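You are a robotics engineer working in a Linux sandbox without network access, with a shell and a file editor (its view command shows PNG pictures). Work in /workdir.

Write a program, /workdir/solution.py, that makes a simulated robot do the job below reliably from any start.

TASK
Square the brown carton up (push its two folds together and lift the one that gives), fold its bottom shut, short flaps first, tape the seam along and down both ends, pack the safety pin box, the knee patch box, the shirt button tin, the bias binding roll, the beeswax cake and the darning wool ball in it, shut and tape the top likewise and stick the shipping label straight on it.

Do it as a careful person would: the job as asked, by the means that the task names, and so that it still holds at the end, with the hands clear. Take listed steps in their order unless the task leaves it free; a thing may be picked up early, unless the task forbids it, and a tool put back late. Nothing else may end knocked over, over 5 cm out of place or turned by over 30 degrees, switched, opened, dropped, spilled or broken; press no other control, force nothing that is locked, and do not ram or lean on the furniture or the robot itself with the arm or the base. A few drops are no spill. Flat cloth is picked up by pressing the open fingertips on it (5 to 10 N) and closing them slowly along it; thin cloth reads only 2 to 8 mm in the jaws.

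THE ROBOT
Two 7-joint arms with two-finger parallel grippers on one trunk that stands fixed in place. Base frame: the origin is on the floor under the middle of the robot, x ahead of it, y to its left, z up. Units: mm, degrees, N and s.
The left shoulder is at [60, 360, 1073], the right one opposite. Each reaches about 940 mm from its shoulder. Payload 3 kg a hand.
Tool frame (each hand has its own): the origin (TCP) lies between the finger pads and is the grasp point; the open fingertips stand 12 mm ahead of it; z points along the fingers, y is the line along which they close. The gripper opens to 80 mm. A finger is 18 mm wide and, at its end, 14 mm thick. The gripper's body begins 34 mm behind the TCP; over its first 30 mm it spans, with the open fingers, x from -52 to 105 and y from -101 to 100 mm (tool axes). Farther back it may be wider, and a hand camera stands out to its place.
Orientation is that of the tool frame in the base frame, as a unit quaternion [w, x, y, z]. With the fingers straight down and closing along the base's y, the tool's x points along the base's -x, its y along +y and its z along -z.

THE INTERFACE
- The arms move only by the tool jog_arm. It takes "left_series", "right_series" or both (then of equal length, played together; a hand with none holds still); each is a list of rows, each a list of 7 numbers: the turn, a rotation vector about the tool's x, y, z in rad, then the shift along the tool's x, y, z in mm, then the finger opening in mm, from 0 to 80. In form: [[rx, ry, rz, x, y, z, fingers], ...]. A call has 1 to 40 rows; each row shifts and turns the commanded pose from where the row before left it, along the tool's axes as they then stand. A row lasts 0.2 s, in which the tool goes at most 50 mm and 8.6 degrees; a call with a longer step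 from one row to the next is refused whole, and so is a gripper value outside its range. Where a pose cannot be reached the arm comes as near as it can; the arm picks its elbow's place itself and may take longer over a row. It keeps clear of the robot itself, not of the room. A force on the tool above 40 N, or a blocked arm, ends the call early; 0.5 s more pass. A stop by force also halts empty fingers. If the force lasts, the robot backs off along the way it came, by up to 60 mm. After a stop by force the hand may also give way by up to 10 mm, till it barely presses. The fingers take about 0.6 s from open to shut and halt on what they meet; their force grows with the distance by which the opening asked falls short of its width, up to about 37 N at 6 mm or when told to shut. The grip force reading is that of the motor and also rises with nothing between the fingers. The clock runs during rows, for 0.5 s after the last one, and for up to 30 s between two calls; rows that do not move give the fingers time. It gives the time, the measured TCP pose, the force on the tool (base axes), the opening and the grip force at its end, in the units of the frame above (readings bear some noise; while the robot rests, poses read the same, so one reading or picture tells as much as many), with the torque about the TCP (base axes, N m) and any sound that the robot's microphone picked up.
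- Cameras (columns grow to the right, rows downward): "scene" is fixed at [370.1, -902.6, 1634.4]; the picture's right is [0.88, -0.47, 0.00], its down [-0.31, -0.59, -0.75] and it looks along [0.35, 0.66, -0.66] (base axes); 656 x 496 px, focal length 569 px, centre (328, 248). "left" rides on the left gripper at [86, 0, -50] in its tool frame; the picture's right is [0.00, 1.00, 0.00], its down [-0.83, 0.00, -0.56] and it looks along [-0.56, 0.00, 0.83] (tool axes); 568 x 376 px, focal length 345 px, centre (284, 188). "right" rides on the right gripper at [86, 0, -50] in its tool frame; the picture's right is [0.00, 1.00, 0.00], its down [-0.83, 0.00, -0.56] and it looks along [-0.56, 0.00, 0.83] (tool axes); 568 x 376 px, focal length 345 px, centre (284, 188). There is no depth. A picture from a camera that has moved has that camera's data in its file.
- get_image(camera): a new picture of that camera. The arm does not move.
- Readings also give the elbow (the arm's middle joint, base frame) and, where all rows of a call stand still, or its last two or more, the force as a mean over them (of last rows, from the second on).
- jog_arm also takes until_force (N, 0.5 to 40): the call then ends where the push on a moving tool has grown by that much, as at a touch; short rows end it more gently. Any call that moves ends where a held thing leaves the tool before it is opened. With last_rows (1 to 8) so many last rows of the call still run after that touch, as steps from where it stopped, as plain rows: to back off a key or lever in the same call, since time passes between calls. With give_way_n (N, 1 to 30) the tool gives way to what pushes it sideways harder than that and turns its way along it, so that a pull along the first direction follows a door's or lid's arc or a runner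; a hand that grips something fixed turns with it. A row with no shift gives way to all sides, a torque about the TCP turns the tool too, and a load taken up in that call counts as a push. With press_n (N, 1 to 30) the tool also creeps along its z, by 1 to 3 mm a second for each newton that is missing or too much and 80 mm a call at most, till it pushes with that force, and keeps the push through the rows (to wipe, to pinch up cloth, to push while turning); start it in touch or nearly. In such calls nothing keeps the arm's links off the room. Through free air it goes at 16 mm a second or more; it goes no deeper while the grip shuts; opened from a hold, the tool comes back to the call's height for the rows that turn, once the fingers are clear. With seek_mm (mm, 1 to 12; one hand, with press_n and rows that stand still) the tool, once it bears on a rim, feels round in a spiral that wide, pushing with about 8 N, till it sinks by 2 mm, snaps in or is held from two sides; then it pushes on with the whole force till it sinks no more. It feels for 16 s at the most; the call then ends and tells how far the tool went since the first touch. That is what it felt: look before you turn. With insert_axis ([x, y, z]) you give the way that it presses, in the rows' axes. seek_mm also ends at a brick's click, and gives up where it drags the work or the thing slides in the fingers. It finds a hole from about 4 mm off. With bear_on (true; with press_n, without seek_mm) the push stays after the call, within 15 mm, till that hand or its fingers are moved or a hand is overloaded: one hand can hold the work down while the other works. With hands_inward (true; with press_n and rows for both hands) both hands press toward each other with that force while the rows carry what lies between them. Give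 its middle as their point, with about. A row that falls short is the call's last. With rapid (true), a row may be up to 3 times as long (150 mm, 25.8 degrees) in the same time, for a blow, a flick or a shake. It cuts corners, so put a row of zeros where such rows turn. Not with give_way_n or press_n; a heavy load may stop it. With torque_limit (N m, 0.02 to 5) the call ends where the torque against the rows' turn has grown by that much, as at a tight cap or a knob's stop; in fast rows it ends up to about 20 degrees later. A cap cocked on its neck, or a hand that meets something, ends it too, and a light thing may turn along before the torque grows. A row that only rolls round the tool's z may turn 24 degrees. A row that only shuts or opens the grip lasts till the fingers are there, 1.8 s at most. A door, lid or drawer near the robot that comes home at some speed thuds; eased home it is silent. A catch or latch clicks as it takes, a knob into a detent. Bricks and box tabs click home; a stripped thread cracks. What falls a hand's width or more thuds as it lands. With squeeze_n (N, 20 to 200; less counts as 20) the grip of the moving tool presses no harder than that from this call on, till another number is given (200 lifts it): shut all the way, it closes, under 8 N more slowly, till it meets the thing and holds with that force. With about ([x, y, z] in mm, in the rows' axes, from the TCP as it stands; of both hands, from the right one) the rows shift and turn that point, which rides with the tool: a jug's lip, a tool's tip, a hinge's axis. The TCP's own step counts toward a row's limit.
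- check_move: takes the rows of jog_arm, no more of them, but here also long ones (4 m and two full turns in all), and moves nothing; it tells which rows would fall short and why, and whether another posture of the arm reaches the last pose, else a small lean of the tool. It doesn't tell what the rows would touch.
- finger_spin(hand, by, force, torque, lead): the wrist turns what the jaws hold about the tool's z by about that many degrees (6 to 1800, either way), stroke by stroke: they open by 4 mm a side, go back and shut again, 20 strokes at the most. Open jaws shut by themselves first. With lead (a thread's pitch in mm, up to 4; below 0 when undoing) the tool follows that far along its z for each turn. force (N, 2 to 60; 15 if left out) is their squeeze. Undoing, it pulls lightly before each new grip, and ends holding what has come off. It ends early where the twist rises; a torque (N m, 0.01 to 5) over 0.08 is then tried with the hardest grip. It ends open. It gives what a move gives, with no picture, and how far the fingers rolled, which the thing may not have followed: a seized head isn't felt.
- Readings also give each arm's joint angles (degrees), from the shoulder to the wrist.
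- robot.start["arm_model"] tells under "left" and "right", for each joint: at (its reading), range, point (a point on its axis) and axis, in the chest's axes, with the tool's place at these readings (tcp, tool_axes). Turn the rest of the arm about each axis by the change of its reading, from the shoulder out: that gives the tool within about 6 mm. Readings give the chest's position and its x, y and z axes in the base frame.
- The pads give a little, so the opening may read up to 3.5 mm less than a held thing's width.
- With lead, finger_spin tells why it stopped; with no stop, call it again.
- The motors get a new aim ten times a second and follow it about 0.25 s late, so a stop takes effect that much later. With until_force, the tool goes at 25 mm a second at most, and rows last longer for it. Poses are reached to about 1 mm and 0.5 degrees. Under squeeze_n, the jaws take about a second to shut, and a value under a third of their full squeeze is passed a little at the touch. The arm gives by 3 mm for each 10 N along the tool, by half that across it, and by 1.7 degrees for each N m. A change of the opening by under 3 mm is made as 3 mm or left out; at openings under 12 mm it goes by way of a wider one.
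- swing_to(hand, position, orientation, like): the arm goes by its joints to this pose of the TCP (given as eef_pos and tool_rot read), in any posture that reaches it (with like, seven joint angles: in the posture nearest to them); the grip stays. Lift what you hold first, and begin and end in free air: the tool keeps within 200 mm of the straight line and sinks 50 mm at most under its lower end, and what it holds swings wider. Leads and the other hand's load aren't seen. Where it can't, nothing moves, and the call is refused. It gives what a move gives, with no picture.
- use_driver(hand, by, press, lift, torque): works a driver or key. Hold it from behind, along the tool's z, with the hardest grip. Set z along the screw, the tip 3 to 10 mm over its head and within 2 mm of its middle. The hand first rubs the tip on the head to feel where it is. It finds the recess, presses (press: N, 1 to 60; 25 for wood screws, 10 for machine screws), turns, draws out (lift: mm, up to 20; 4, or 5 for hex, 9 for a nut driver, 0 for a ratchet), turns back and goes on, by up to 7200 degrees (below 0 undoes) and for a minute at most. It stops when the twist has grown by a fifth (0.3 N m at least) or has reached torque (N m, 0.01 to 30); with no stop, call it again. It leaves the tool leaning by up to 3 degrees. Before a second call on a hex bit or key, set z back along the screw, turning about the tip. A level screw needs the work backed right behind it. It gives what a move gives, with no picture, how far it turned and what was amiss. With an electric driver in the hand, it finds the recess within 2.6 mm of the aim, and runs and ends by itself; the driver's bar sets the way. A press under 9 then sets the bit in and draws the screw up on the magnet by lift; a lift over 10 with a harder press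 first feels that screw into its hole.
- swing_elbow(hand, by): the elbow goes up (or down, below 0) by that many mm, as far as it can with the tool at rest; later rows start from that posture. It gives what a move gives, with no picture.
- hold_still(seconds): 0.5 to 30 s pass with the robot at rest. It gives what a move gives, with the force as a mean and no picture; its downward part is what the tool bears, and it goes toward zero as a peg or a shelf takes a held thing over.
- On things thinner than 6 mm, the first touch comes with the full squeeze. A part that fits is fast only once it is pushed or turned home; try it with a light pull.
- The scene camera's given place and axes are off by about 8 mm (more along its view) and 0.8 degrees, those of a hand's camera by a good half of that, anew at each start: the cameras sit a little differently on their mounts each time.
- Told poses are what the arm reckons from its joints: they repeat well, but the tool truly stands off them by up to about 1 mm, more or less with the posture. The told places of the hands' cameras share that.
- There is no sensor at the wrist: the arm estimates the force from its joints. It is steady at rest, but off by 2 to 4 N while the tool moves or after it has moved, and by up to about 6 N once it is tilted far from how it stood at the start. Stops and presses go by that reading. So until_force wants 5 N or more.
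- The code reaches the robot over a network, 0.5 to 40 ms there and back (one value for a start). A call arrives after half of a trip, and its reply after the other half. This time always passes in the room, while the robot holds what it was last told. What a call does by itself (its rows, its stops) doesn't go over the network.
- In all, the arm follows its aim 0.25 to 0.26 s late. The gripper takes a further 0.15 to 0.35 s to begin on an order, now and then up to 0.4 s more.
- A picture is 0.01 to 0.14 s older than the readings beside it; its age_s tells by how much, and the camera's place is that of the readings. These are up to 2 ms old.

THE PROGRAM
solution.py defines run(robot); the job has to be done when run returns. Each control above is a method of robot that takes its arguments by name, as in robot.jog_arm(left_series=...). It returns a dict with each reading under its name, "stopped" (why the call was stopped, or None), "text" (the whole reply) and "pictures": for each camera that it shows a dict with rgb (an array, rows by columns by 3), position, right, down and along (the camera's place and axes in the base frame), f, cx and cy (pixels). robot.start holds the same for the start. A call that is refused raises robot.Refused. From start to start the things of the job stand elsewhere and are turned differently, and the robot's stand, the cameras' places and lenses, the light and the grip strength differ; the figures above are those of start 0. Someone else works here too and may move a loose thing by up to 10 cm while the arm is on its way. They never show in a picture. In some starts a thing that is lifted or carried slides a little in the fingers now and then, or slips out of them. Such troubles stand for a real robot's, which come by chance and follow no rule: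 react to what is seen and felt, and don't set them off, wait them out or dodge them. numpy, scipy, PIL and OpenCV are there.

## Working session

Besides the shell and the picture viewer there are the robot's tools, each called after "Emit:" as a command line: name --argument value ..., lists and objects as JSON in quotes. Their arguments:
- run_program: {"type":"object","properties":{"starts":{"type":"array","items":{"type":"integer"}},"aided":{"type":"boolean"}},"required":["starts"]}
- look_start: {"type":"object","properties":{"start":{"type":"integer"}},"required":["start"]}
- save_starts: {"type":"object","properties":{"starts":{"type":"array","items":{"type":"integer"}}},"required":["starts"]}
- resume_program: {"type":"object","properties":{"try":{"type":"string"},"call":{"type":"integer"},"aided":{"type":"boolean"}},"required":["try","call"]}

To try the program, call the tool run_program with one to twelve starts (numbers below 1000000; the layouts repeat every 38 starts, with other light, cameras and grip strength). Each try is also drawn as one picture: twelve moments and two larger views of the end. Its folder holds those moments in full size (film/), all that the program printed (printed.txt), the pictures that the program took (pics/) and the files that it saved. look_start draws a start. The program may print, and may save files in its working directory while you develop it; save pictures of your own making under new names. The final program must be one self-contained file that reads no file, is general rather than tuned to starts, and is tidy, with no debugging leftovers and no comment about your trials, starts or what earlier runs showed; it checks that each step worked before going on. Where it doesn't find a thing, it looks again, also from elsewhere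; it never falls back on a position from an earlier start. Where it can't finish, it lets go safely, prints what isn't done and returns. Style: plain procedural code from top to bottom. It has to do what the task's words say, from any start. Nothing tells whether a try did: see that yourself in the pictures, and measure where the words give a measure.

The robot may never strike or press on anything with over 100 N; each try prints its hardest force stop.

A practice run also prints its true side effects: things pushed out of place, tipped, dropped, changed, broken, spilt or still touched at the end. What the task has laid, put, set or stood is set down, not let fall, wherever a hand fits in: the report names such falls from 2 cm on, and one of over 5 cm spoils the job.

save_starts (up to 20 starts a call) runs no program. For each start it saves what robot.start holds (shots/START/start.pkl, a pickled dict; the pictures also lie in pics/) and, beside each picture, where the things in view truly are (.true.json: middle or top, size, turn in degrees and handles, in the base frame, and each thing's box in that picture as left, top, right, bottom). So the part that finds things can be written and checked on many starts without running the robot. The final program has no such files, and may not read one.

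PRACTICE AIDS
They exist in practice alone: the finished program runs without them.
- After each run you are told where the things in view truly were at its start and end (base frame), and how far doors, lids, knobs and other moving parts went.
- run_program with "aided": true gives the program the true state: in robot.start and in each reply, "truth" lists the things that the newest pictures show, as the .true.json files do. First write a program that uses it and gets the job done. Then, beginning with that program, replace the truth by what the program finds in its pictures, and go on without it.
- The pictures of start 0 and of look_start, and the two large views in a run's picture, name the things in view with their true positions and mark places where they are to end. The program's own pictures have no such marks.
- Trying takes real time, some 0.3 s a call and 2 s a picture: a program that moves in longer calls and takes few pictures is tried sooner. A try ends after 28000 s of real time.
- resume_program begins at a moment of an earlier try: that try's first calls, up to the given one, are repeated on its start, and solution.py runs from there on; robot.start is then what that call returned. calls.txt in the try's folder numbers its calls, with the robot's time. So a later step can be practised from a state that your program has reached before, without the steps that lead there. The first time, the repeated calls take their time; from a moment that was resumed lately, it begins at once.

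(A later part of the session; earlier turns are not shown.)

```bash
cd /workdir && cat src/dev_log.py src/dev_run.py src/dev_cfg.py mk.sh ex.sh l.sh b.sh; ls runs | tail -30; ls dev
```

```text
# ======== dev only
import pickle, os
def log(*a):
    with open("log.txt", "a") as f: print(*a, file=f)
DEV = {"n": 0, "views": [], "truth": {}, "marks": {}}
def _truth(r):
    t = r.get("truth") or []
    if isinstance(t, dict): t = t.get("things", t)
    return {x["name"]: x for x in t}
def _carton(T):
    c = T.get("brown carton"); s = f" C{[round(v) for v in c['centre']]}/{c['yaw']:.0f}/{c['tilt']} " if c else " "
    for n, t in sorted(T.items()):
        if "now" in t and "carton" in n and 3 < abs(t["now"]) and abs(t["now"] - 90) > 3: s += "".join(w[0] for w in n.split()[2:]).upper().replace("F", "F") + ("k" if "back" in n else "") + f"={t['now']:.0f} "
    s = "" if s == DEV.get("said") else DEV.update(said=s) or s
    return s + "".join(DEV.pop("moved", []))
class Spy:
    def __init__(self, robot): self.r = robot; self.start = robot.start; self.Refused = robot.Refused; DEV["truth"].update(_truth(robot.start))
    def __getattr__(self, name):
        def call(**kw):
            import sys
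            f = sys._getframe(1); who = []
            while f:
                if f.f_code.co_name not in ("move", "swing", "swing_straight", "fingers", "photo", "<lambda>", "<listcomp>"): who.append(f"{f.f_code.co_name}:{f.f_lineno}")
                f = f.f_back
            try: r = getattr(self.r, name)(**kw)
            except self.Refused as err:
                log(f"[{DEV['n']}] {who[0]} {name} REFUSED {str(err)[:300]}"); raise
            DEV["n"] += 1; T = _truth(r)
            for n_, t_ in T.items():
                o_ = DEV["truth"].get(n_)
                if o_ and not any(w in n_ for w in ("carton", "repair", "pattern", "spool", "button ") if n_ != "shirt button tin") and "centre" in t_ and np.linalg.norm(np.subtract(o_["centre"], t_["centre"])) > 2.5 and not (t_["centre"][2] > 975 and o_["centre"][2] > 935):
                    DEV.setdefault("moved", []).append(f" <{n_.split()[-2]} {[round(v) for v in t_['centre']]}/{t_.get('yaw', 0):.0f}/{t_.get('tilt')}>")
            DEV["truth"].update(T); DEV["last"] = T
            if name == "get_image":
                pic = dict(r["pictures"][kw["camera"]]); pic["png"] = cv2.imencode(".png", np.asarray(pic.pop("rgb"))[..., ::-1])[1].tobytes()
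                rd = {k: v for k, v in r.items() if k not in ("pictures", "truth")}
                os.makedirs("views", exist_ok=True)
                pickle.dump(dict(pic=pic, hand=kw["camera"], truth=T, known=dict(DEV["truth"]), reading=rd, who=who[:4], n=DEV["n"]), open(f"views/{DEV['n']:03d}.pkl", "wb"))
                log(f"[{DEV['n']}] {who[0]} photo {kw['camera']}" + _carton(T)); return r
            if name == "check_move": return r
            s = f"[{DEV['n']}] {who[0]} {name[:3]} t={r['time_s']:.0f}"
            for h in HANDS:
                p = r[h + "_eef_pos"]; F = r[h + "_ft_force"]
                if h + "_series" in kw or kw.get("hand") == h or np.linalg.norm(F) > 5.5:
                    s += f" |{h[0]} {p[0]:.0f},{p[1]:.0f},{p[2]:.1f} F={F[0]:.1f},{F[1]:.1f},{F[2]:.1f} g={r[h + '_finger_gap']}"
            for h in HANDS:
                q = np.array(r[h + "_joint angles"]); lo, hi = state["model"][h]["range"].T; sl = np.minimum(q - lo, hi - q)
                if sl.min() < 9 and h + "_series" in kw: s += f" TIGHT {h[0]} j{sl.argmin() + 1}={q[sl.argmin()]:.0f}"
            if name == "swing_to": s += " q=" + ",".join(f"{v:.0f}" for v in r[kw["hand"] + "_joint angles"])
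            for l in r["text"].split("\n"):
                k = l.split(":")[0]
                if not (k.startswith(("left_", "right_", "chest", "time_s", "stops so far")) or "joints allow" in k): s += " <" + l[:200].split("; the commanded pose")[0] + ">"
            log(s + (_carton(T) if T else "")); return r
        return call
def run(robot):
    import base64, time
    robot = Spy(robot); first = 0
    if RESUME:
        first, saved, DEV["n"], DEV["truth"] = pickle.loads(base64.b64decode(RESUME))
        state.update(saved, robot=robot, reading=robot.start); state["aim"] = saved["aim"]
    else: begin(robot)
    try:
        for i, (what, step) in enumerate(STEPS):
            if i < first or i > LAST: continue
            pickle.dump((i, {k: v for k, v in state.items() if k not in ("robot", "reading")}, DEV["n"], DEV["truth"]), open(f"step{i}.pkl", "wb"))
            log(f"==== {i} {what} call {DEV['n']} cpu {time.process_time():.0f}", np.round(state.get("box", 0), 1)); do(step)
        print("ALL DONE")
    except (Trouble, robot.Refused) as t:
        import traceback; log("TROUBLE", t, [f"{f.name}:{f.lineno}" for f in traceback.extract_tb(t.__traceback__)][1:-1]); print("TROUBLE in", what, t)
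        for c in ("scene", "left", "right"): robot.get_image(camera=c)
    pickle.dump(DEV["truth"], open("truth.pkl", "wb"))
_fit_carton = fit_carton
def fit_carton(place, form, views, calibrate=False):
    import sys
    out = _fit_carton(place, form, views, calibrate)
    if "dx" not in sys._getframe(1).f_locals: log("   fit", form, np.round(place, 1), "->", np.round(out[0], 1), f"shear {out[1]:.1f} share {out[3]:.2f}", np.round(out[2]))
    return out
_find_in = find_in
def find_in(name, views, near, within):
    out = _find_in(name, views, near, within); t = DEV["truth"].get({"tray": "order tray", "tape gun": "teal tape gun", "label": "shipping label"}.get(name, name))
    log("   find", name, None if out is None else np.round(out, 1), "true", t and (t["centre"], t["yaw"])); return out
_back_off = back_off
def back_off(hand):
    log("   BACK OFF", hand); return _back_off(hand)

LAST = 99
RESUME = 'gASVmiYAAAAAAAAoSw59lCiMBWNoZXN0lIwWbnVtcHkuX2NvcmUubXVsdGlhcnJheZSMDF9yZWNvbnN0cnVjdJSTlIwFbnVtcHmUjAduZGFycmF5lJOUSwCFlEMBYpSHlFKUKEsBSwOFlGgFjAVkdHlwZZSTlIwCZjiUiYiHlFKUKEsDjAE8lE5OTkr/////Sv////9LAHSUYolDGJqZmZmZmbk/AAAAAAAAAIAAAAAAAMSQQJR0lGKMBW1vZGVslH2UKIwEbGVmdJR9lCiMAmF0lGgEaAdLAIWUaAmHlFKUKEsBSweFlGgRiUM4FK5H4XoUFUCkcD0K16P8v0jhehSuR9G/16NwPQqHWkB7FK5H4XqEv3sUrkfh6lJA9ihcj8L1E0CUdJRijAVyYW5nZZRoBGgHSwCFlGgJh5RSlChLAUsHSwKGlGgRiUNwAAAAAACAZMAAAAAAAIBkQAAAAAAAwFjAAAAAAADAWEAAAAAAAIBkwAAAAAAAgGRAAAAAAAAAGEAAAAAAAMBlQAAAAAAAgGTAAAAAAACAZEAAAAAAAIBAwAAAAAAAYGZAAAAAAAAgasAAAAAAAMBdQJR0lGKMBXBvaW50lGgEaAdLAIWUaAmHlFKUKEsBSwdLA4aUaBGJQ6gAAAAAAABOQAAAAAAAgHZAAAAAAAAAAAAAAAAAAABOQAAAAAAAgHZAAAAAAAAAAACamZmZmRlJQGZmZmZmjnZAzczMzMy8c0CamZmZmYlgQDMzMzMzG3ZAZmZmZmbmc0BmZmZmZlqAQAAAAAAA+HNAZmZmZmb2ckBmZmZmZlqAQAAAAAAA+HNAZmZmZmb2ckAAAAAAABiDQM3MzMzMfHNAzczMzMyMaECUdJRijARheGlzlGgEaAdLAIWUaAmHlFKUKEsBSwdLA4aUaBGJQ6gAAAAAAAAAAAAAAAAAAAAAAAAAAAAA8L851sVtNIC3P+hqK/aX3e8/AAAAAAAAAACbVZ+rrdifP+CcEaW9wWe/lkOLbOf7778jSnuDL0y2P3DOiNLe4O8/LUMc6+I2Gr+IhVrTvOPuv28Sg8DKobU/nYAmwoanzz80ETY8vVK2P3DOiNLe4O8/AAAAAAAAAAAtQxzr4jYqvwAAAAAAAAAAAAAAAAAA8D+UdJRijAZzbGlkZXOUaARoB0sAhZRoCYeUUpQoSwFLB4WUaBGJQzgAAAAAAAAAAAAAAAAAAAAAAAAAAAAAAAAAAAAAAAAAAAAAAAAAAAAAAAAAAAAAAAAAAAAAAAAAAJR0lGKMA3RjcJRoBGgHSwCFlGgJh5RSlChLAUsDhZRoEYlDGAAAAAAAGINAzczMzMx8c0CamZmZmRlYQJR0lGKMCXRvb2xfYXhlc5RoBGgHSwCFlGgJh5RSlChLAUsDSwOGlGgRiUNIAAAAAAAA8L8tQxzr4jYaPy1DHOviNiq/LUMc6+I2Gj8AAAAAAADwPwAAAAAAAAAALUMc6+I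2Kj8AAAAAAAAAAAAAAAAAAPC/lHSUYnWMBXJpZ2h0lH2UKGgaaARoB0sAhZRoCYeUUpQoSwFLB4WUaBGJQzgAAAAAAEA5QAAAAAAAgCbAcT0K16NwHUAUrkfhenRbQArXo3A9Cvc/ZmZmZmZWVEAUrkfhehRAQJR0lGJoIWgEaAdLAIWUaAmHlFKUKEsBSwdLAoaUaBGJQ3AAAAAAAIBkwAAAAAAAgGRAAAAAAADAWMAAAAAAAMBYQAAAAAAAgGTAAAAAAACAZEAAAAAAAAAYQAAAAAAAwGVAAAAAAACAZMAAAAAAAIBkQAAAAAAAgEDAAAAAAABgZkAAAAAAACBqwAAAAAAAwF1AlHSUYmgoaARoB0sAhZRoCYeUUpQoSwFLB0sDhpRoEYlDqAAAAAAAAE5AAAAAAACAdsAAAAAAAAAAAAAAAAAAAE5AAAAAAACAdsAAAAAAAAAAAM3MzMzMzBBAzczMzMwkeMBmZmZmZl5zQDMzMzMzE1JAAAAAAABodcBmZmZmZl50QM3MzMzMLHlAMzMzMzNzYMAzMzMzM9t1QM3MzMzMLHlAMzMzMzNzYMAzMzMzM9t1QDMzMzMz031AZmZmZmYmVcAzMzMzM1NuQJR0lGJoL2gEaAdLAIWUaAmHlFKUKEsBSwdLA4aUaBGJQ6gAAAAAAAAAAAAAAAAAAAAAAAAAAAAA8D+yne+nxkvbv4ts5/up8ew/AAAAAAAAAABkO99PjZfGv5T2Bl+YTLW/bVZ9rrZi7z9AE2HD0yvhv8uhRbbz/eo/mpmZmZmZmb9v8IXJVMHqP+F6FK5H4eA/3SQGgZVDw7/BqKROQBPhvzlFR3L5D+s/LUMc6+I2Kr8tQxzr4jYaPy1DHOviNiq/AAAAAAAA8L+UdJRiaDZoBGgHSwCFlGgJh5RSlChLAUsHhZRoEYlDOAAAAAAAAAAAAAAAAAAAAAAAAAAAAAAAAAAAAAAAAAAAAAAAAAAAAAAAAAAAAAAAAAAAAAAAAAAAlHSUYmg9aARoB0sAhZRoCYeUUpQoSwFLA4WUaBGJQxgzMzMzM9N9QM3MzMzMLFXAMzMzMzPTYUCUdJRiaERoBGgHSwCFlGgJh5RSlChLAUsDSwOGlGgRiUNIAAAAAAAA8L/6fmq8dJNYvy1DHOviNhq/+n5qvHSTWL8AAAAAAADwPy1DHOviNiq/LUMc6+I2Gj8tQxzr4jYqvwAAAAAAAPC/lHSUYnV1jANhaW2UfZQoaBhoBGgHSwCFlGgJh5RSlChLAUsDhZRoEYlDGAAAAAAACIZAAAAAAAAgfEAAAAAAAHCSQJR0lGJoBGgHSwCFlGgJh5RSlChLAUsDSwOGlGgRiUNICrj/DuTf7b/y8z95kNpqPEHTzh+A79Y/SAyKsocNZrwDAAAAAADwP6+zLKFI4F48QNPOH4Dv1r90g5Q4TBcuPAm4/w7k3+2/lHSUYoaUaEtoBGgHSwCFlGgJh5RSlChLAUsDhZRoEYlDGDbCg3KfrYRAcxVKgB0zdsAAAAAAAFaSQJR0lGJoBGgHSwCFlGgJh5RSlChLAUsDSwOGlGgRiUNI6n7A4UX177/il/70cDGqP5FGGCvbZnW8+Jf+9HAxqj/sfsDhRfXvP8RyMR1SZgG81OTry+ZddbwmbYK8srAzPAAAAAAAAPC/lHSUYoaUdYwHb3BlbmluZ5R9lChoGEsUaEtLMnWMBW1vdW50lH2UKGgYaARoB0sAhZRoCYeUUpQoSwFLBoWUaBGJQzC1qhP/eMILwG2d/26Kpsu/aFUOjz/4EsCQZXpDkc2jP9K0xOGXOru/SWbeV71wwT+UdJRiaEtoBGgHSwCFlGgJh5RSlChLAUsGhZRoEYlDMAU0jB1ZuLi/E1ru8OIJBMBclTISWVquP49zNj+4aJ6/GQUDYXQLyb8n/411jXdlP5R0lGJ1jARlZGdllGgCjAZzY2FsYXKUk5RoDowCaTiUiYiHlFKUKEsDaBJOTk5K/////0r/////SwB0lGJDCBQCAAAAAAAAlIaUUpSMBWZsYXBzlGgEaAdLAIWUaAmHlFKUKEsBSwSFlGgRiUMgEJaEuXR6FsB7MTFUZ9xHwF9vR9Xl4CTA7e86RY3oR8CUdJRijAZzb3VuZHOUjACUjAVzaGVhcpRopWgRQwiLc6YL3ppWQJSGlFKUjAV0YXBlZJRHQI54AAAAAACMCHVucGFja2VklF2UjAVsZXZlbJR9lChLAUdAjgwAAAAAAEr/////R0CN/AAAAAAAdYwIdGFwZSBndW6UaARoB0sAhZRoCYeUUpQoSwFLA4WUaBGJQxhlX3SshByGQAPXMpJTOHXAAN4rD6V1B8CUdJRijAVsYWJlbJRoBGgHSwCFlGgJh5RSlChLAUsDhZRoEYlDGNw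+qrNRlYVAG7bKdXp8f8BgZDgQzKsAQJR0lGKMBHRyYXmUaARoB0sAhZRoCYeUUpQoSwFLA4WUaBGJQxi8eNX3+auHQM56CrFHFHJAwFdTO3gdIMCUdJRijA5zYWZldHkgcGluIGJveJRoBGgHSwCFlGgJh5RSlChLAUsDhZRoEYlDGOe9nVjyx4pArxKa3oILdEBAPmSlJMQPwJR0lGKMDmtuZWUgcGF0Y2ggYm94lGgEaAdLAIWUaAmHlFKUKEsBSwOFlGgRiUMYYh1uGqrth0DwtY2UaN90QABqLiQPIyjAlHSUYowQc2hpcnQgYnV0dG9uIHRpbpRoBGgHSwCFlGgJh5RSlChLAUsDhZRoEYlDGNxN+Xj+EYVAuUf9XuWrdUAAAGBmncWIvpR0lGKMEWJpYXMgYmluZGluZyByb2xslGgEaAdLAIWUaAmHlFKUKEsBSwOFlGgRiUMYT1Q3QI1cikAkFO+VOrtsQAAAgPvfwXa+lHSUYowMYmVlc3dheCBjYWtllGgEaAdLAIWUaAmHlFKUKEsBSwOFlGgRiUMY+kgsvFSGh0CL54UjmVduQCD0/HlOwwjAlHSUYowRZGFybmluZyB3b29sIGJhbGyUaARoB0sAhZRoCYeUUpQoSwFLA4WUaBGJQxjBb6lKKbGEQI9hMV2C829AAADApXA1dj6UdJRijANib3iUaARoB0sAhZRoCYeUUpQoSwFLA4WUaBGJQxiZq6esGu+CQLZ0Sz1sOyzABFcOQU21GkCUdJRijAR3b3JrlGgEaAdLAIWUaAmHlFKUKEsBSwOFlGgRiUMYAAAAAAAwg0AAAAAAAAAkwAAAAAAAABNAlHSUYnVNZgF9lCiMDGJyb3duIGNhcnRvbpR9lCiMBG5hbWWUjAxicm93biBjYXJ0b26UjAZjZW50cmWUXZQoR0CFYAAAAAAAR8AIAAAAAAAAR0CM+AAAAAAAZYwEc2l6ZZRdlChHQGuAAAAAAABHQFbAAAAAAABHQBAAAAAAAABljAN5YXeUR8BVAAAAAAAAjAR0aWx0lEtajApmb290X3RvcF96lF2UKEdAi5AAAAAAAEdAjmgAAAAAAGV1jA5zYWZldHkgcGluIGJveJR9lChqDwEAAIwOc2FmZXR5IHBpbiBib3iUahEBAABdlChHQIQYAAAAAABHwBwAAAAAAABHQIvwAAAAAABlahMBAABdlChHQE8AAAAAAABHQEYAAAAAAABHQDYAAAAAAABlahUBAABHwGWgAAAAAABqFgEAAEsAahcBAABdlChHQIuYAAAAAABHQIxIAAAAAABldYwTYnJvd24gY2FydG9uIGluc2lkZZR9lChqDwEAAIwTYnJvd24gY2FydG9uIGluc2lkZZSMA3RvcJRdlChHQIMAAAAAAABHwCYAAAAAAABHQIvAAAAAAABlahMBAABdlChHQGoAAAAAAABHQGFAAAAAAABlahUBAABHwFUAAAAAAAB1jA5rbmVlIHBhdGNoIGJveJR9lChqDwEAAIwOa25lZSBwYXRjaCBib3iUahEBAABdlChHQIHoAAAAAABHwCwAAAAAAABHQIwAAAAAAABlahMBAABdlChHQFCAAAAAAABHQEgAAAAAAABHQDoAAAAAAABlahUBAABHQBwAAAAAAABqFgEAAEsAahcBAABdlChHQIuYAAAAAABHQIxoAAAAAABldYwQc2hpcnQgYnV0dG9uIHRpbpR9lChqDwEAAIwQc2hpcnQgYnV0dG9uIHRpbpRqEQEAAF2UKEdAhBgAAAAAAEfAHAAAAAAAAEdAjKgAAAAAAGVqEwEAAF2UKEdASQAAAAAAAEdASQAAAAAAAEdAOAAAAAAAAGVqFQEAAEfAZiAAAAAAAGoWAQAASwBqFwEAAF2UKEdAjEgAAAAAAEdAjQgAAAAAAGV1jBFiaWFzIGJpbmRpbmcgcm9sbJR9lChqDwEAAIwRYmlhcyBiaW5kaW5nIHJvbGyUahEBAABdlChHQIHwAAAAAABHwC4AAAAAAABHQIzYAAAAAABlahMBAABdlChHQEkAAAAAAABHQEkAAAAAAABHQDwAAAAAAABlahUBAABHQBAAAAAAAABqFgEAAEsAahcBAABdlChHQIxoAAAAAABHQI1IAAAAAABldYwMYmVlc3dheCBjYWtllH2UKGoPAQAAjAxiZWVzd2F4IGNha2WUahEBAABdlChHQIHwAAAAAABHwC4AAAAAAABHQI2gAAAAAABlahMBAABdlChHQEUAAAAAAABHQEgAAAAAAABHQDYAAAAAAABlahUBAABHwDgAAAAAAABqFgEAAEsAahcBAABdlChHQI1IAAAAAABHQI34AAAAAABldYwRZGFybmluZyB3b29sIGJhbGyUfZQ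oag8BAACMEWRhcm5pbmcgd29vbCBiYWxslGoRAQAAXZQoR0CEGAAAAAAAR8AYAAAAAAAAR0CNiAAAAAAAZWoTAQAAXZQoR0BKAAAAAAAAR0BKAAAAAAAAR0BAAAAAAAAAZWoVAQAAR8BmAAAAAAAAahYBAABLAGoXAQAAXZQoR0CNCAAAAAAAR0COCAAAAAAAZXWMDnNoaXBwaW5nIGxhYmVslH2UKGoPAQAAjA5zaGlwcGluZyBsYWJlbJRqEQEAAF2UKEdAhZgAAAAAAEfAf4AAAAAAAEdAjdgAAAAAAGVqEwEAAF2UKEdAUwAAAAAAAEdAXIAAAAAAAEcAAAAAAAAAAGVqFQEAAEfAVgAAAAAAAGoWAQAASwBqFwEAAF2UKEdAjdAAAAAAAEdAjeAAAAAAAGV1jApvcmRlciB0cmF5lH2UKGoPAQAAjApvcmRlciB0cmF5lGoRAQAAXZQoR0CHuAAAAAAAR0ByEAAAAAAAR0CLuAAAAAAAZWoTAQAAXZQoR0BywAAAAAAAR0BpAAAAAAAAR0AsAAAAAAAAZWoVAQAAR0BlgAAAAAAAahYBAABLAGoXAQAAXZQoR0CLgAAAAAAAR0CL8AAAAAAAZXWMHWJyb3duIGNhcnRvbiBiYWNrIGJvdHRvbSBmbGFwlH2UKIwEbmFtZZSMHWJyb3duIGNhcnRvbiBiYWNrIGJvdHRvbSBmbGFwlIwGY2VudHJllF2UKEdAgcgAAAAAAEfAMAAAAAAAAEdAi5AAAAAAAGWMB2hhbmRsZXOUXZRdlChHQILYAAAAAABHwEgAAAAAAABHQIuQAAAAAABlYYwFbW92ZXOUjAV0dXJuc5SMBGF4aXOUXZQoRz+8KPXCj1wpR7/vrhR64UeuRwAAAAAAAAAAZYwFcGl2b3SUXZQoR0CAoAAAAAAAR8A1AAAAAAAAR0CLkAAAAAAAZYwDbm93lEdAVoAAAAAAAIwJc2h1dF9vcGVulF2UKEdAVoAAAAAAAEcAAAAAAAAAAGV1jB5icm93biBjYXJ0b24gZnJvbnQgYm90dG9tIGZsYXCUfZQojARuYW1llIweYnJvd24gY2FydG9uIGZyb250IGJvdHRvbSBmbGFwlIwGY2VudHJllF2UKEdAhDAAAAAAAEfAGAAAAAAAAEdAi5AAAAAAAGWMB2hhbmRsZXOUXZRdlChHQIMgAAAAAABHQDoAAAAAAABHQIuQAAAAAABlYYwFbW92ZXOUjAV0dXJuc5SMBGF4aXOUXZQoR7+8KPXCj1wpRz/vrhR64UeuRwAAAAAAAAAAZYwFcGl2b3SUXZQoR0CFYAAAAAAAR8AAAAAAAAAAR0CLkAAAAAAAZYwDbm93lEdAVoAAAAAAAIwJc2h1dF9vcGVulF2UKEdAVoAAAAAAAEcAAAAAAAAAAGV1jB1icm93biBjYXJ0b24gbGVmdCBib3R0b20gZmxhcJR9lCiMBG5hbWWUjB1icm93biBjYXJ0b24gbGVmdCBib3R0b20gZmxhcJSMBmNlbnRyZZRdlChHQIK4AAAAAABHQE8AAAAAAABHQIuoAAAAAABljAdoYW5kbGVzlF2UXZQoR0CCGAAAAAAAR0A9AAAAAAAAR0CLqAAAAAAAZWGMBW1vdmVzlIwFdHVybnOUjARheGlzlF2UKEe/764UeuFHrke/vrhR64UeuEcAAAAAAAAAAGWMBXBpdm90lF2UKEdAgpgAAAAAAEdAWQAAAAAAAEdAi7AAAAAAAGWMA25vd5RHQFZszMzMzM2MCXNodXRfb3BlbpRdlChHQFaAAAAAAABHAAAAAAAAAABldYwWYnJvd24gY2FydG9uIGxlZnQgd2FsbJR9lCiMBG5hbWWUjBZicm93biBjYXJ0b24gbGVmdCB3YWxslIwGY2VudHJllF2UKEdAgpgAAAAAAEdAWQAAAAAAAEdAjPgAAAAAAGWMBW1vdmVzlIwFdHVybnOUjARheGlzlF2UKEcAAAAAAAAAAEcAAAAAAAAAAEe/8AAAAAAAAGWMBXBpdm90lF2UKEdAgEgAAAAAAEdAVkAAAAAAAEdAjPgAAAAAAGWMA25vd5RHQFZ5mZmZmZqMCXNodXRfb3BlbpRdlChHQFaAAAAAAABHAAAAAAAAAABldYwWYnJvd24gY2FydG9uIGJhY2sgd2FsbJR9lChqUQEAAIwWYnJvd24gY2FydG9uIGJhY2sgd2FsbJRqUwEAAF2UKEdAgKAAAAAAAEfANQAAAAAAAEdAjPgAAAAAAGVqWAEAAIwFdHVybnOUaloBAABdlChHAAAAAAAAAABHAAAAAAAAAABHv/AAAAAAAABlalwBAABdlChHQIEQAAAAAABHwGBAAAAAAABHQIz4AAAAAABlal4BAABHQFa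GZmZmZmZqXwEAAF2UKEdAVoAAAAAAAEcAAAAAAAAAAGV1jBpicm93biBjYXJ0b24gbGVmdCB0b3AgZmxhcJR9lCiMBG5hbWWUjBpicm93biBjYXJ0b24gbGVmdCB0b3AgZmxhcJSMBmNlbnRyZZRdlChHQIK4AAAAAABHQE8AAAAAAABHQI5IAAAAAABljAdoYW5kbGVzlF2UXZQoR0CC2AAAAAAAR0BAAAAAAAAAR0COSAAAAAAAZWGMBW1vdmVzlIwFdHVybnOUjARheGlzlF2UKEc/764UeuFHrkc/vrhR64UeuEcAAAAAAAAAAGWMBXBpdm90lF2UKEdAgpgAAAAAAEdAWQAAAAAAAEdAjkgAAAAAAGWMA25vd5RHQFaAAAAAAACMCXNodXRfb3BlbpRdlChHQFaAAAAAAABHAAAAAAAAAABldYwaYnJvd24gY2FydG9uIGJhY2sgdG9wIGZsYXCUfZQoap4BAACMGmJyb3duIGNhcnRvbiBiYWNrIHRvcCBmbGFwlGqgAQAAXZQoR0CByAAAAAAAR8AwAAAAAAAAR0COaAAAAAAAZWqiAQAAXZRdlChHQIK4AAAAAABHwCoAAAAAAABHQI5oAAAAAABlYWqlAQAAjAV0dXJuc5RqpwEAAF2UKEe/vCj1wo9cKUc/764UeuFHrkcAAAAAAAAAAGVqqQEAAF2UKEdAgJgAAAAAAEfANAAAAAAAAEdAjmgAAAAAAGVqqwEAAEdAVpMzMzMzM2qsAQAAXZQoR0BWgAAAAAAARwAAAAAAAAAAZXWMG2Jyb3duIGNhcnRvbiBmcm9udCB0b3AgZmxhcJR9lChqngEAAIwbYnJvd24gY2FydG9uIGZyb250IHRvcCBmbGFwlGqgAQAAXZQoR0CEMAAAAAAAR8AcAAAAAAAAR0COaAAAAAAAZWqiAQAAXZRdlChHQINAAAAAAABHwCQAAAAAAABHQI5oAAAAAABlYWqlAQAAjAV0dXJuc5RqpwEAAF2UKEc/vCj1wo9cKUe/764UeuFHrkcAAAAAAAAAAGVqqQEAAF2UKEdAhWAAAAAAAEfACAAAAAAAAEdAjmgAAAAAAGVqqwEAAEdAVpMzMzMzM2qsAQAAXZQoR0BWgAAAAAAARwAAAAAAAAAAZXWMDXJlcGFpciB0aWNrZXSUfZQoaocBAACMDXJlcGFpciB0aWNrZXSUaokBAABdlChHQINgAAAAAABHQIMQAAAAAABHQIuIAAAAAABljARzaXpllF2UKEdAWQAAAAAAAEdAUYAAAAAAAEdAAAAAAAAAAGWMA3lhd5RHwFaAAAAAAACMBHRpbHSUSwCMCmZvb3RfdG9wX3qUXZQoR0CLgAAAAAAAR0CLiAAAAAAAZXWMDGxhYmVsIGZlZWRlcpR9lChqDwEAAIwMbGFiZWwgZmVlZGVylGoRAQAAXZQoR0CGaAAAAAAAR8B/cAAAAAAAR0CMqAAAAAAAZWoTAQAAXZQoR0BeAAAAAAAAR0BdgAAAAAAAR0BSwAAAAAAAZWoVAQAAR8BWAAAAAAAAahYBAABLAGoXAQAAXZQoR0CLgAAAAAAAR0CN2AAAAAAAZXWMDXRlYWwgdGFwZSBndW6UfZQoag8BAACMDXRlYWwgdGFwZSBndW6UahEBAABdlChHQIYoAAAAAABHwHVAAAAAAABHQIxoAAAAAABlahMBAABdlChHQHMwAAAAAABHQF9AAAAAAABHQE0AAAAAAABlahUBAABHwAgAAAAAAABqFgEAAEsAahcBAABdlChHQIuAAAAAAABHQI1QAAAAAABljAdoYW5kbGVzlF2UXZQoR0CDMAAAAAAAR8B2AAAAAAAAR0CMaAAAAAAAZWF1jBticm93biBjYXJ0b24gcmlnaHQgdG9wIGZsYXCUfZQoag8BAACMG2Jyb3duIGNhcnRvbiByaWdodCB0b3AgZmxhcJRqEQEAAF2UKEdAg0AAAAAAAEfAVUAAAAAAAEdAjkgAAAAAAGVq2AEAAF2UXZQoR0CDKAAAAAAAR8BLgAAAAAAAR0COSAAAAAAAZWGMBW1vdmVzlIwFdHVybnOUjARheGlzlF2UKEe/764UeuFHrke/vrhR64UeuEcAAAAAAAAAAGWMBXBpdm90lF2UKEdAg2AAAAAAAEfAXsAAAAAAAEdAjkgAAAAAAGWMA25vd5RHQFaAAAAAAACMCXNodXRfb3BlbpRdlChHQFaAAAAAAABHAAAAAAAAAABldYwXYnJvd24gY2FydG9uIHJpZ2h0IHdhbGyUfZQoag8BAACMF2Jyb3duIGNhcnRvbiByaWdodCB3YWxslGoRAQAAXZQoR0CDYAAAAAAAR8BewAAAAAAAR0CM+AAAAAAAZWrhAQAAjAV0dXJuc5R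q4wEAAF2UKEcAAAAAAAAAAEcAAAAAAAAAAEe/8AAAAAAAAGVq5QEAAF2UKEdAhbgAAAAAAEfAXAAAAAAAAEdAjPgAAAAAAGVq5wEAAEdAVnmZmZmZmmroAQAAXZQoR0BWgAAAAAAARwAAAAAAAAAAZXWMHmJyb3duIGNhcnRvbiByaWdodCBib3R0b20gZmxhcJR9lCiMBG5hbWWUjB5icm93biBjYXJ0b24gcmlnaHQgYm90dG9tIGZsYXCUjAZjZW50cmWUXZQoR0CDQAAAAAAAR8BVQAAAAAAAR0CLqAAAAAAAZYwHaGFuZGxlc5RdlF2UKEdAg+AAAAAAAEfASgAAAAAAAEdAi6gAAAAAAGVhjAVtb3Zlc5SMBXR1cm5zlIwEYXhpc5RdlChHP++uFHrhR65HP764UeuFHrhHAAAAAAAAAABljAVwaXZvdJRdlChHQINgAAAAAABHwF7AAAAAAABHQIuwAAAAAABljANub3eUR0BWbMzMzMzNjAlzaHV0X29wZW6UXZQoR0BWgAAAAAAARwAAAAAAAAAAZXWMG2d1bW1lZCB0YXBlIGRpc3BlbnNlciBsZXZlcpR9lChqDwEAAIwbZ3VtbWVkIHRhcGUgZGlzcGVuc2VyIGxldmVylGoRAQAAXZQoR0CHmAAAAAAAR0CIIAAAAAAAR0CQqAAAAAAAZWrYAQAAXZRdlChHQIfAAAAAAABHQIewAAAAAABHQJEwAAAAAABlYWrhAQAAjAV0dXJuc5Rq4wEAAF2UKEcAAAAAAAAAAEe/8AAAAAAAAEcAAAAAAAAAAGVq5QEAAF2UKEdAhyAAAAAAAEdAiJAAAAAAAEdAjbAAAAAAAGVq5wEAAEeAAAAAAAAAAGroAQAAXZQoRwAAAAAAAAAAR0BQQAAAAAAAZXWMDHJ1YmJlciBzdGFtcJR9lChqDwEAAIwMcnViYmVyIHN0YW1wlGoRAQAAXZQoR0CGgAAAAAAAR0CDEAAAAAAAR0CMuAAAAAAAZWoTAQAAXZQoR0BPAAAAAAAAR0BAAAAAAAAAR0BTgAAAAAAAZWoVAQAAR8BWgAAAAAAAahYBAABLAGoXAQAAXZQoR0CLgAAAAAAAR0CN8AAAAAAAZWrYAQAAXZRdlChHQIaAAAAAAABHQIMQAAAAAABHQI1oAAAAAABlYXWMDWJ1dHRvbiBwYWNrZXSUfZQoavQBAACMDWJ1dHRvbiBwYWNrZXSUavYBAABdlChHQIMQAAAAAABHwITwAAAAAABHQIuYAAAAAABljARzaXpllF2UKEdAVYAAAAAAAEdAXgAAAAAAAEdAGAAAAAAAAGWMA3lhd5RHwFaAAAAAAACMBHRpbHSUSwCMCmZvb3RfdG9wX3qUXZQoR0CLgAAAAAAAR0CLsAAAAAAAZXWMB2luayBwYWSUfZQojARuYW1llIwHaW5rIHBhZJSMBmNlbnRyZZRdlChHQIwgAAAAAABHQIMQAAAAAABHQIvAAAAAAABljARzaXpllF2UKEdAW4AAAAAAAEdAYgAAAAAAAEdAMAAAAAAAAGWMA3lhd5RHwFaAAAAAAACMBHRpbHSUSwCMCmZvb3RfdG9wX3qUXZQoR0CLgAAAAAAAR0CMAAAAAAAAZXWMDHBhc3RlIGRhdWJlcpR9lCiMBG5hbWWUjAxwYXN0ZSBkYXViZXKUjAZjZW50cmWUXZQoR0CRMAAAAAAAR0BrgAAAAAAAR0CMaAAAAAAAZYwEc2l6ZZRdlChHQEAAAAAAAABHQEAAAAAAAABHQE2AAAAAAABljAN5YXeUR0BWgAAAAAAAjAR0aWx0lEsAjApmb290X3RvcF96lF2UKEdAi4AAAAAAAEdAjVgAAAAAAGV1jAlwYXN0ZSBwb3SUfZQojARuYW1llIwJcGFzdGUgcG90lIwGY2VudHJllF2UKEdAkVgAAAAAAEdAcsAAAAAAAEdAi/AAAAAAAGWMBHNpemWUXZQoR0BPAAAAAAAAR0BPAAAAAAAAR0A9AAAAAAAAZYwDeWF3lEfAVoAAAAAAAIwEdGlsdJRLAIwKZm9vdF90b3BfepRdlChHQIuAAAAAAABHQIxoAAAAAABldXV0lC4='
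#!/bin/bash
# usage: mk.sh [LAST] [RUNDIR STEP]
cd /workdir
python3 - "$@" <<'P'
import sys, base64, pickle
a = sys.argv[1:]; last = int(a[0]) if a else 99; res = None
if len(a) > 1:
    raw = open(f"runs/{a[1]}/step{a[2]}.pkl", "rb").read(); res = base64.b64encode(raw).decode(); print("resume", a[1], "call", pickle.loads(raw)[2])
open("src/dev_cfg.py", "w").write(f"\nLAST = {last}\nRESUME = {res!r}\n")
P
./b.sh a_core.py b_vision.py c_find.py d_job.py dev_log.py dev_cfg.py dev_run.py
#!/bin/bash
# usage: ex.sh FILE RUNDIR STEP CALL   (FILE in dev/, defines experiment())
cd /workdir; ./mk.sh 99 $2 $3 >/dev/null
cat dev/$1 >> solution.py
cat >> solution.py <<P

STEPS = [("x", lambda again: None)] * $3 + [("experiment", lambda again: (DEV.update(n=$4), state.update(aim={h: pose(h) for h in HANDS}), experiment()))]
P
python3 -m py_compile solution.py
#!/bin/bash
# usage: l.sh RUN [first] [last] [width]
cd /workdir; d=$(ls -d runs/$1 | tail -1)
awk -v a=${2:-0} -v b=${3:-99999} '{ if (match($0, /^\[[0-9]+\]/)) n = substr($0, 2, RLENGTH - 2) + 0; if (n >= a && n <= b) print }' $d/log.txt | sed 's/ jog t=/ /; s/ swi t=/ SW /; s/ BWk=178//; s/heard: //; s/\(rip, \)\{2,\}/rip+ /' | grep -v "run:[0-9]* photo" | cut -c1-${4:-190}
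#!/bin/bash
cd /workdir/src; cat "$@" > /workdir/solution.py; python3 -m py_compile /workdir/solution.py && echo built
083_start0
083_start11
083_start16
083_start17
083_start2
083_start22
083_start24
083_start3
083_start31
083_start33
083_start5
083_start9
084_start24
085_start24
086_start22
087_start22
088_start0
088_start12
088_start16
088_start17
088_start20
088_start24
088_start27
088_start3
088_start31
088_start33
088_start6
088_start9
089_start6
090_start6
__pycache__
caps.py
colours.py
cross.py
cross10.py
cross11.py
cross12.py
cross2.py
cross3.py
cross4.py
cross5.py
cross6.py
cross7.py
cross8.py
cross9.py
dry.py
e1.py
e10.py
e11.py
e12.py
e13.py
e14.py
e15.py
e16.py
e17.py
e18.py
e19.py
e2.py
e20.py
e21.py
e22.py
e23.py
e24.py
e25.py
e26.py
e27.py
e28.py
e29.py
e3.py
e30.py
e31.py
e32.py
e33.py
e34.py
e35.py
e36.py
e37.py
e38.py
e39.py
e4.py
e40.py
e41.py
e42.py
e43.py
e44.py
e45.py
e46.py
e47.py
e48.py
e49.py
e5.py
e6.py
e7.py
e8.py
e9.py
e_open.py
ed.py
edges.pkl
elb.py
f1.py
fit0.py
gapcalc.py
guns.py
kin.py
lanes.py
layouts.py
lib0.py
lib1.py
mkedges.py
mont.py
plan_view.py
post.py
reach.py
st.py
sw1.py
taping.py
th.py
track.py
tv.py
views.py
vis.py
walls.py
x1.py
```

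```bash
cd /workdir && cat dev/dry.py && cat dev/layouts.py | head -40; nproc
```

```text
import sys, glob, pickle, time; sys.path.insert(0, '/workdir/dev')
import kin, caps as CP, layouts as LY
exec("".join(open('/workdir/src/' + f).read() for f in ('a_core.py', 'b_vision.py', 'c_find.py', 'd_job.py')).replace('if abs(missing) < 1 + stiffness / 4:', 'if True:').replace('offset = -10 * along', 'offset = 0 * along'))
import os; exec(os.environ.get('SET', ''))
np.set_printoptions(precision=0, suppress=True, linewidth=200)
def grid(xs, ys, zs): return block(np.linspace(*xs), np.linspace(*ys), np.linspace(*zs))
HANDPTS = np.vstack([grid((-18, 18, 2), (-101, 101, 9), (-107, -34, 3)), grid((-52, -27, 2), (-20, 20, 2), (-80, -44, 2)), block([72], (-13, 13), (-49, -81)), block([105], (-13, 13), (-62, -81))])
GUNPTS = np.vstack([GUN_ROLL[::2], GUN_ROLLER[::2], GUN_HANDLE]); GUNPTS = np.column_stack([-45 - GUNPTS[:, 0], GUNPTS[:, 1] + 18, 43.5 - GUNPTS[:, 2]])
def layout(s):
    T = LY.things(s)
    for f in glob.glob(f'/workdir/runs/*_start*/step1.pkl'):
        if int(f.split('_start')[1].split('/')[0]) % 38 == s and os.path.exists(f.replace('step1', 'step0')): T.update(pickle.load(open(f, 'rb'))[3])
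    if 'order tray' not in T:
        P = np.array([T[i]['centre'][:2] for i in ITEMS]); u = np.linalg.svd(P - P.mean(0))[2][0]
        T['order tray'] = dict(centre=[*P.mean(0), 887], yaw=yaw_of(u), size=[300, 200, 14])
    lb = T.get('shipping label') or dict(centre=[655, -575, 955], yaw=-90); T['shipping label'] = lb
    if 'teal tape gun' not in T: T['teal tape gun'] = dict(centre=[lb['centre'][0] + 65, lb['centre'][1] + 150, 909], yaw=0)
    if 'brown carton' not in T: g = T['teal tape gun']['centre']; T['brown carton'] = dict(centre=[g[0] - 40, g[1] + 355, 885], yaw=-90)
    if 'label feeder' not in T: T['label feeder'] = dict(centre=[*spot((*lb['centre'][:2], lb['yaw'] + 90), 26, 0, 0)[:2], 917.5], yaw=lb['yaw'], size=[120, 118, 75])
    return T
class Fake:
    Refused = RuntimeError
    def __init__(self, s, T):
        self.start = pickle.load(open('/workdir/shots/0/start.pkl', 'rb')); self.s = s; self.T = T; self.log = {}
        self.q = {h: np.array(self.start[h + '_joint angles']) for h in HANDS}; self.cmd = {h: kin.fk(h, self.q[h])[:2] for h in HANDS}; self.g = {h: 80 for h in HANDS}
        self.obs = {n: (vec(*t['centre'][:2], t['yaw']), np.array(t['size'][:2]) / 2, t['centre'][2] + t['size'][2] / 2) for n, t in T.items() if 'size' in t and 'carton' not in n and 'gun' not in n and n != 'shipping label'}
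        g = T['teal tape gun']; g = vec(*g['centre'][:2], g['yaw'])
        for n, (x, y, hx, hy, top) in {'gun roll': (36.6, 9, 54, 54, 938), 'gun handle': (-94, -18, 60, 11, 927), 'gun nose': (115, -25, 38, 38, 935)}.items(): self.obs[n] = (vec(*spot(g, x, y, 0)[:2], g[2]), vec(hx, hy), top)
    def who(self):
        f = sys._getframe(1); w = []
        while f:
            if f.f_code.co_filename == '<string>' and f.f_code.co_name not in ('move', 'swing', 'swing_straight', 'press', 'fingers', 'park', 'both', 'need', 'set_elbow', '<listcomp>'): w.append(f"{f.f_code.co_name}:{f.f_lineno - OFF}")
            f = f.f_back
        w = w or ['top']
        return w[0] + '@' + w[-1].split(':')[0][:8]
    def note(self, kind, v, extra=''):
        k = (self.w, kind)
        if k not in self.log or v < self.log[k][0]: self.log[k] = (v, extra)
    def judge(self, moving, carton=False):
        gun = "gun's home" in state
        C = {h: CP.caps(h, self.q[h], gun and h == 'right') for h in HANDS}
        d, a, b = CP.clear(C['left'], C['right'], True); self.note('arms', d + 5, a + '/' + b)
        for h in moving:
            r = kin.M[h]['range']; sl = np.minimum(self.q[h] - r[:, 0], r[:, 1] - self.q[h]); self.note('slack ' + h[0], sl.min() * 2, f'j{sl.argmin() + 1} {self.q[h]}')
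            p, R = self.cmd[h]; P, rad, nm = CP.pts({k: v for k, v in C[h].items() if k not in ('body', 'cam', 'fing', 'handle', 'roll')})
            H = np.vstack([HANDPTS] + ([GUNPTS] if gun and h == 'right' and R[2, 2] > -.95 else [])); P = np.vstack([P, p + H @ R.T]); rad = np.r_[rad, np.zeros(len(H))]; nm = np.r_[nm, ['hand'] * len(HANDPTS), ['gun'] * (len(H) - len(HANDPTS))]
            z = np.where(P[:, 0] + rad > state.get('edge', 0), P[:, 2] - rad - BENCH, 999); self.note('obs ' + h[0], z.min(), 'bench/' + nm[z.argmin()])
            P = np.vstack([P, p + block([0], (-50, 50), [12]) @ R.T]) if carton else P; rad = np.r_[rad, np.zeros(len(P) - len(rad))]; nm = np.r_[nm, ['tip'] * (len(P) - len(nm))]
            for n, (pl, half, top) in {**self.obs, **(state.get('cbox', {}) if carton else {})}.items():
                if 'gun' in n and (gun or 'gun' in self.w) or n == state.get('item') or n in state.get('gone', ()): continue
                L = (P[:, :2] - pl[:2]) @ np.array(sides(pl))[:, :2].T
                hd = np.linalg.norm(L, axis=1) - half[0] if n == 'gun roll' or half[0] == half[1] else np.linalg.norm(np.maximum(np.abs(L) - half, 0), axis=1) + np.minimum((np.abs(L) - half).max(1), 0)
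                vz = P[:, 2] - top; dd = np.where((hd > 0) & (vz > 0), np.hypot(hd, vz), np.maximum(hd, vz)) - rad; self.note('obs ' + h[0], dd.min(), n + '/' + nm[dd.argmin()])
    def reply(self):
        r = {'stopped': None, 'text': ''}
        for h in HANDS:
            x, y, z, w = Rotation.from_matrix(self.cmd[h][1]).as_quat()
            r.update({h + '_eef_pos': self.cmd[h][0], h + '_tool_rot': [w, x, y, z], h + '_ft_force': [0, 0, 14 + (h == 'left')], h + '_finger_gap': self.g[h], h + '_joint angles': self.q[h]})
        return r
    def jog_arm(self, **kw):
        self.w = self.who(); hs = [h for h in HANDS if h + '_series' in kw]; n = len(kw[hs[0] + '_series'])
        for i in range(n):
            for h in hs:
                row = kw[h + '_series'][i]; p, R = self.cmd[h]; self.cmd[h] = p + R @ row[3:6], R @ Rotation.from_rotvec(row[:3]).as_matrix(); self.g[h] = row[6]
                self.q[h], e, a = kin.ik(h, *self.cmd[h], self.q[h], 25, 1.0); self.note('REACH ' + h[0], 20 - 10 * max(e, a), str(self.q[h]))
            if i % 3 == 0 or i == n - 1: self.judge(hs)
        if VERB and any(v in self.w for v in VERB): print('  ', self.w, *[f"{h[0]} {self.cmd[h][0]} q{self.q[h]} e{arm_shape(h, self.q[h], self.cmd[h])[2]:.0f}" for h in hs])
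        return self.reply()
    def swing_to(self, hand, position, orientation, like):
        self.w = self.who(); w, x, y, z = orientation; self.cmd[hand] = np.array(position), Rotation.from_quat([x, y, z, w]).as_matrix()
        q0 = self.q[hand]; q1, e, a = kin.ik(hand, *self.cmd[hand], like); goal = self.cmd[hand]; w0 = self.w; self.w = 'SW ' + w0
        for k in np.linspace(0, 1, 9)[1:-1]:
            self.q[hand] = q0 + (q1 - q0) * k; self.cmd[hand] = kin.fk(hand, self.q[hand])[:2]; self.judge([hand], True)
        self.q[hand] = q1; self.cmd[hand] = goal; self.w = w0; self.note('REACH ' + hand[0], 20 - 10 * max(e, a), str(self.q[hand])); self.judge([hand])
        if VERB and any(v in self.w for v in VERB): print('  ', self.w, 'swing', hand[0], self.cmd[hand][0], self.q[hand], round(arm_shape(hand, self.q[hand], self.cmd[hand])[2]))
        return self.reply()
OFF = sum(len(open('/workdir/src/' + f).readlines()) for f in ('a_core.py', 'b_vision.py', 'c_find.py'))
def need(c, why, kind=None):
    if not c and 'posture' in why: r = state['robot']; r.w = r.who(); print('NO POSTURE', r.s, r.w); raise Trouble(why)
def heard(s): return True
def photo(h): return {'masks': {'pale': 0}}
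def still_there(*a): return True
def find_carton(form, views):
    guess = state['box']; state['shear'] = {'flat': 2, 'lying': 32, 'sleeve': 32}.get(form, 90)
    C = carton_parts(form, state['shear'], state['flaps'] if form == 'open' else [88 * (form in ('shut', 'bottom up'))] * 4).reshape(-1, 3); lo, hi = C.min(0), C.max(0)
    state['cbox'] = {'CARTON': (vec(*spot(guess, *(lo + hi)[:2] / 2, 0)[:2], guess[2]), (hi - lo)[:2] / 2, BENCH + hi[2])}
    return True
def project(*a): return None
def read(*a): return 1
def shows(*a): return 1
def fit_shape(shape, colour, guess, *a): return guess, 1
def has_moved(name, hand):
    if name in ITEMS: state['gone'] = state.get('gone', ()) + (name,)
    return False
def find_flat(near): return near
def fit_carton(place, form, views): return place, 2, 0, 1
_gap = gap
def gap(h): return {'take_gun': 22, 'take_item': 45}.get(sys._getframe(1).f_code.co_name, 3)
def survey():
    T = state['robot'].T
    for n, m in (('tray', 'order tray'), ('tape gun', 'teal tape gun'), ('label', 'shipping label'), *[(i, i) for i in ITEMS]): state[n] = vec(*T[m]['centre'][:2], T[m]['yaw'] + 90 * (n == 'label'))
    c = T['brown carton']; c = vec(*c['centre'][:2], c['yaw']); g = T['teal tape gun']['centre'][0]
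    state['edge'] = EDGE.get(state['robot'].s, min(585, round((T['shipping label']['centre'][0] - 99 - 35) / 50) * 50 + 35))
    for h in HANDS: park(h)
    return vec(*spot(c, 75, 0, 0)[:2], c[2] + 90)
EDGE = pickle.load(open('/workdir/dev/edges.pkl', 'rb')) if glob.glob('/workdir/dev/edges.pkl') else {}
def one(s):
    T = layout(s)
    if any(n not in T for n in ('teal tape gun', 'order tray', 'brown carton', 'shipping label', *ITEMS)): print('skip', s); return s, {}
    r = Fake(s, T); begin(r)
    try: [step(False) for _, step in STEPS]
    except Trouble as t: print('TROUBLE', s, t, r.w)
    w = working_place(); print(s, state['edge'], w, packing_place(w), end=';  '); return s, r.log
if __name__ == '__main__':
    from multiprocessing import Pool
    starts = eval(sys.argv[1]); limit = float(sys.argv[2]); VERB = sys.argv[3:]; out = {}
    for s, lg in Pool(2).map(one, starts):
        for k, (v, extra) in lg.items(): out.setdefault(k, []).append((v, s, extra))
    for k, L in out.items():
        bad = sorted(x for x in L if x[0] < limit)
        if bad and not ('feeder' in bad[0][2] and bad[0][0] > 2): print(f"{k[0]:26s}{k[1]:9s} {bad[0][0]:5.0f} {bad[0][2]}  {len(bad)}: {[b[1] for b in bad[:5]]}")
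import json, glob, numpy as np, math
def things(s):
    T = {}
    for f in sorted(glob.glob(f'/workdir/shots/{s}/pics/*.true.json')):
        for t in json.load(open(f))['things']: T.setdefault(t['name'], t)
    return T
def rect(c, size, yaw):
    u = np.array([math.cos(math.radians(yaw)), math.sin(math.radians(yaw))]); w = np.array([-u[1], u[0]])
    return np.array([np.array(c[:2]) + u*a*size[0]/2 + w*b*size[1]/2 for a, b in ((-1,-1),(1,-1),(1,1),(-1,1))])
ITEMS = ["safety pin box", "knee patch box", "shirt button tin", "bias binding roll", "beeswax cake", "darning wool ball"]
if __name__ == '__main__':
    import cv2
    W = np.full((5*250, 8*200, 3), 255, np.uint8)
    for s in range(38):
        T = things(s); ox, oy = s % 8 * 200, s // 8 * 250
        px = lambda P: np.array([[ox + 100 - (p[1]+50)/7, oy + 200 - (p[0]-300)/7*1.0] for p in P]).astype(np.int32)
        c = T.get('brown carton')
        if c:
            u = np.array([math.cos(math.radians(c['yaw'])), math.sin(math.radians(c['yaw']))])
            cv2.polylines(W, [px(rect(np.array(c['centre'][:2]) + 75*u, (370, 242), c['yaw']))], True, (30, 80, 160), 1)
        for n, col in (('teal tape gun', (128,128,0)), ('order tray', (0,120,255)), ('shipping label', (0,0,0))) + tuple((i, (0,0,255)) for i in ITEMS):
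            if n in T: cv2.polylines(W, [px(rect(T[n]['centre'], T[n]['size'], T[n]['yaw']))], True, col, 1)
        for y in (360, -360): cv2.circle(W, tuple(px([(60, y)])[0]), 3, (0,0,0), -1)
        cv2.circle(W, tuple(px([(660, 0)])[0]), 2, (255,0,0), -1)
        cv2.putText(W, str(s), (ox+5, oy+100), 0, 0.5, (0,0,0))
        g = T.get('teal tape gun'); lb = T.get('shipping label')
        its = np.array([T[i]['centre'] for i in ITEMS if i in T])
        print(s, c and (c['centre'][:2], c['yaw']), 'gun', g and (g['centre'][:2], g['yaw']), 'label', lb and (lb['centre'][:2], lb['yaw']), 'items', len(its), its[:, :2].min(0), its[:, :2].max(0))
    cv2.imwrite('/tmp/m.png', W[60:])
2
```

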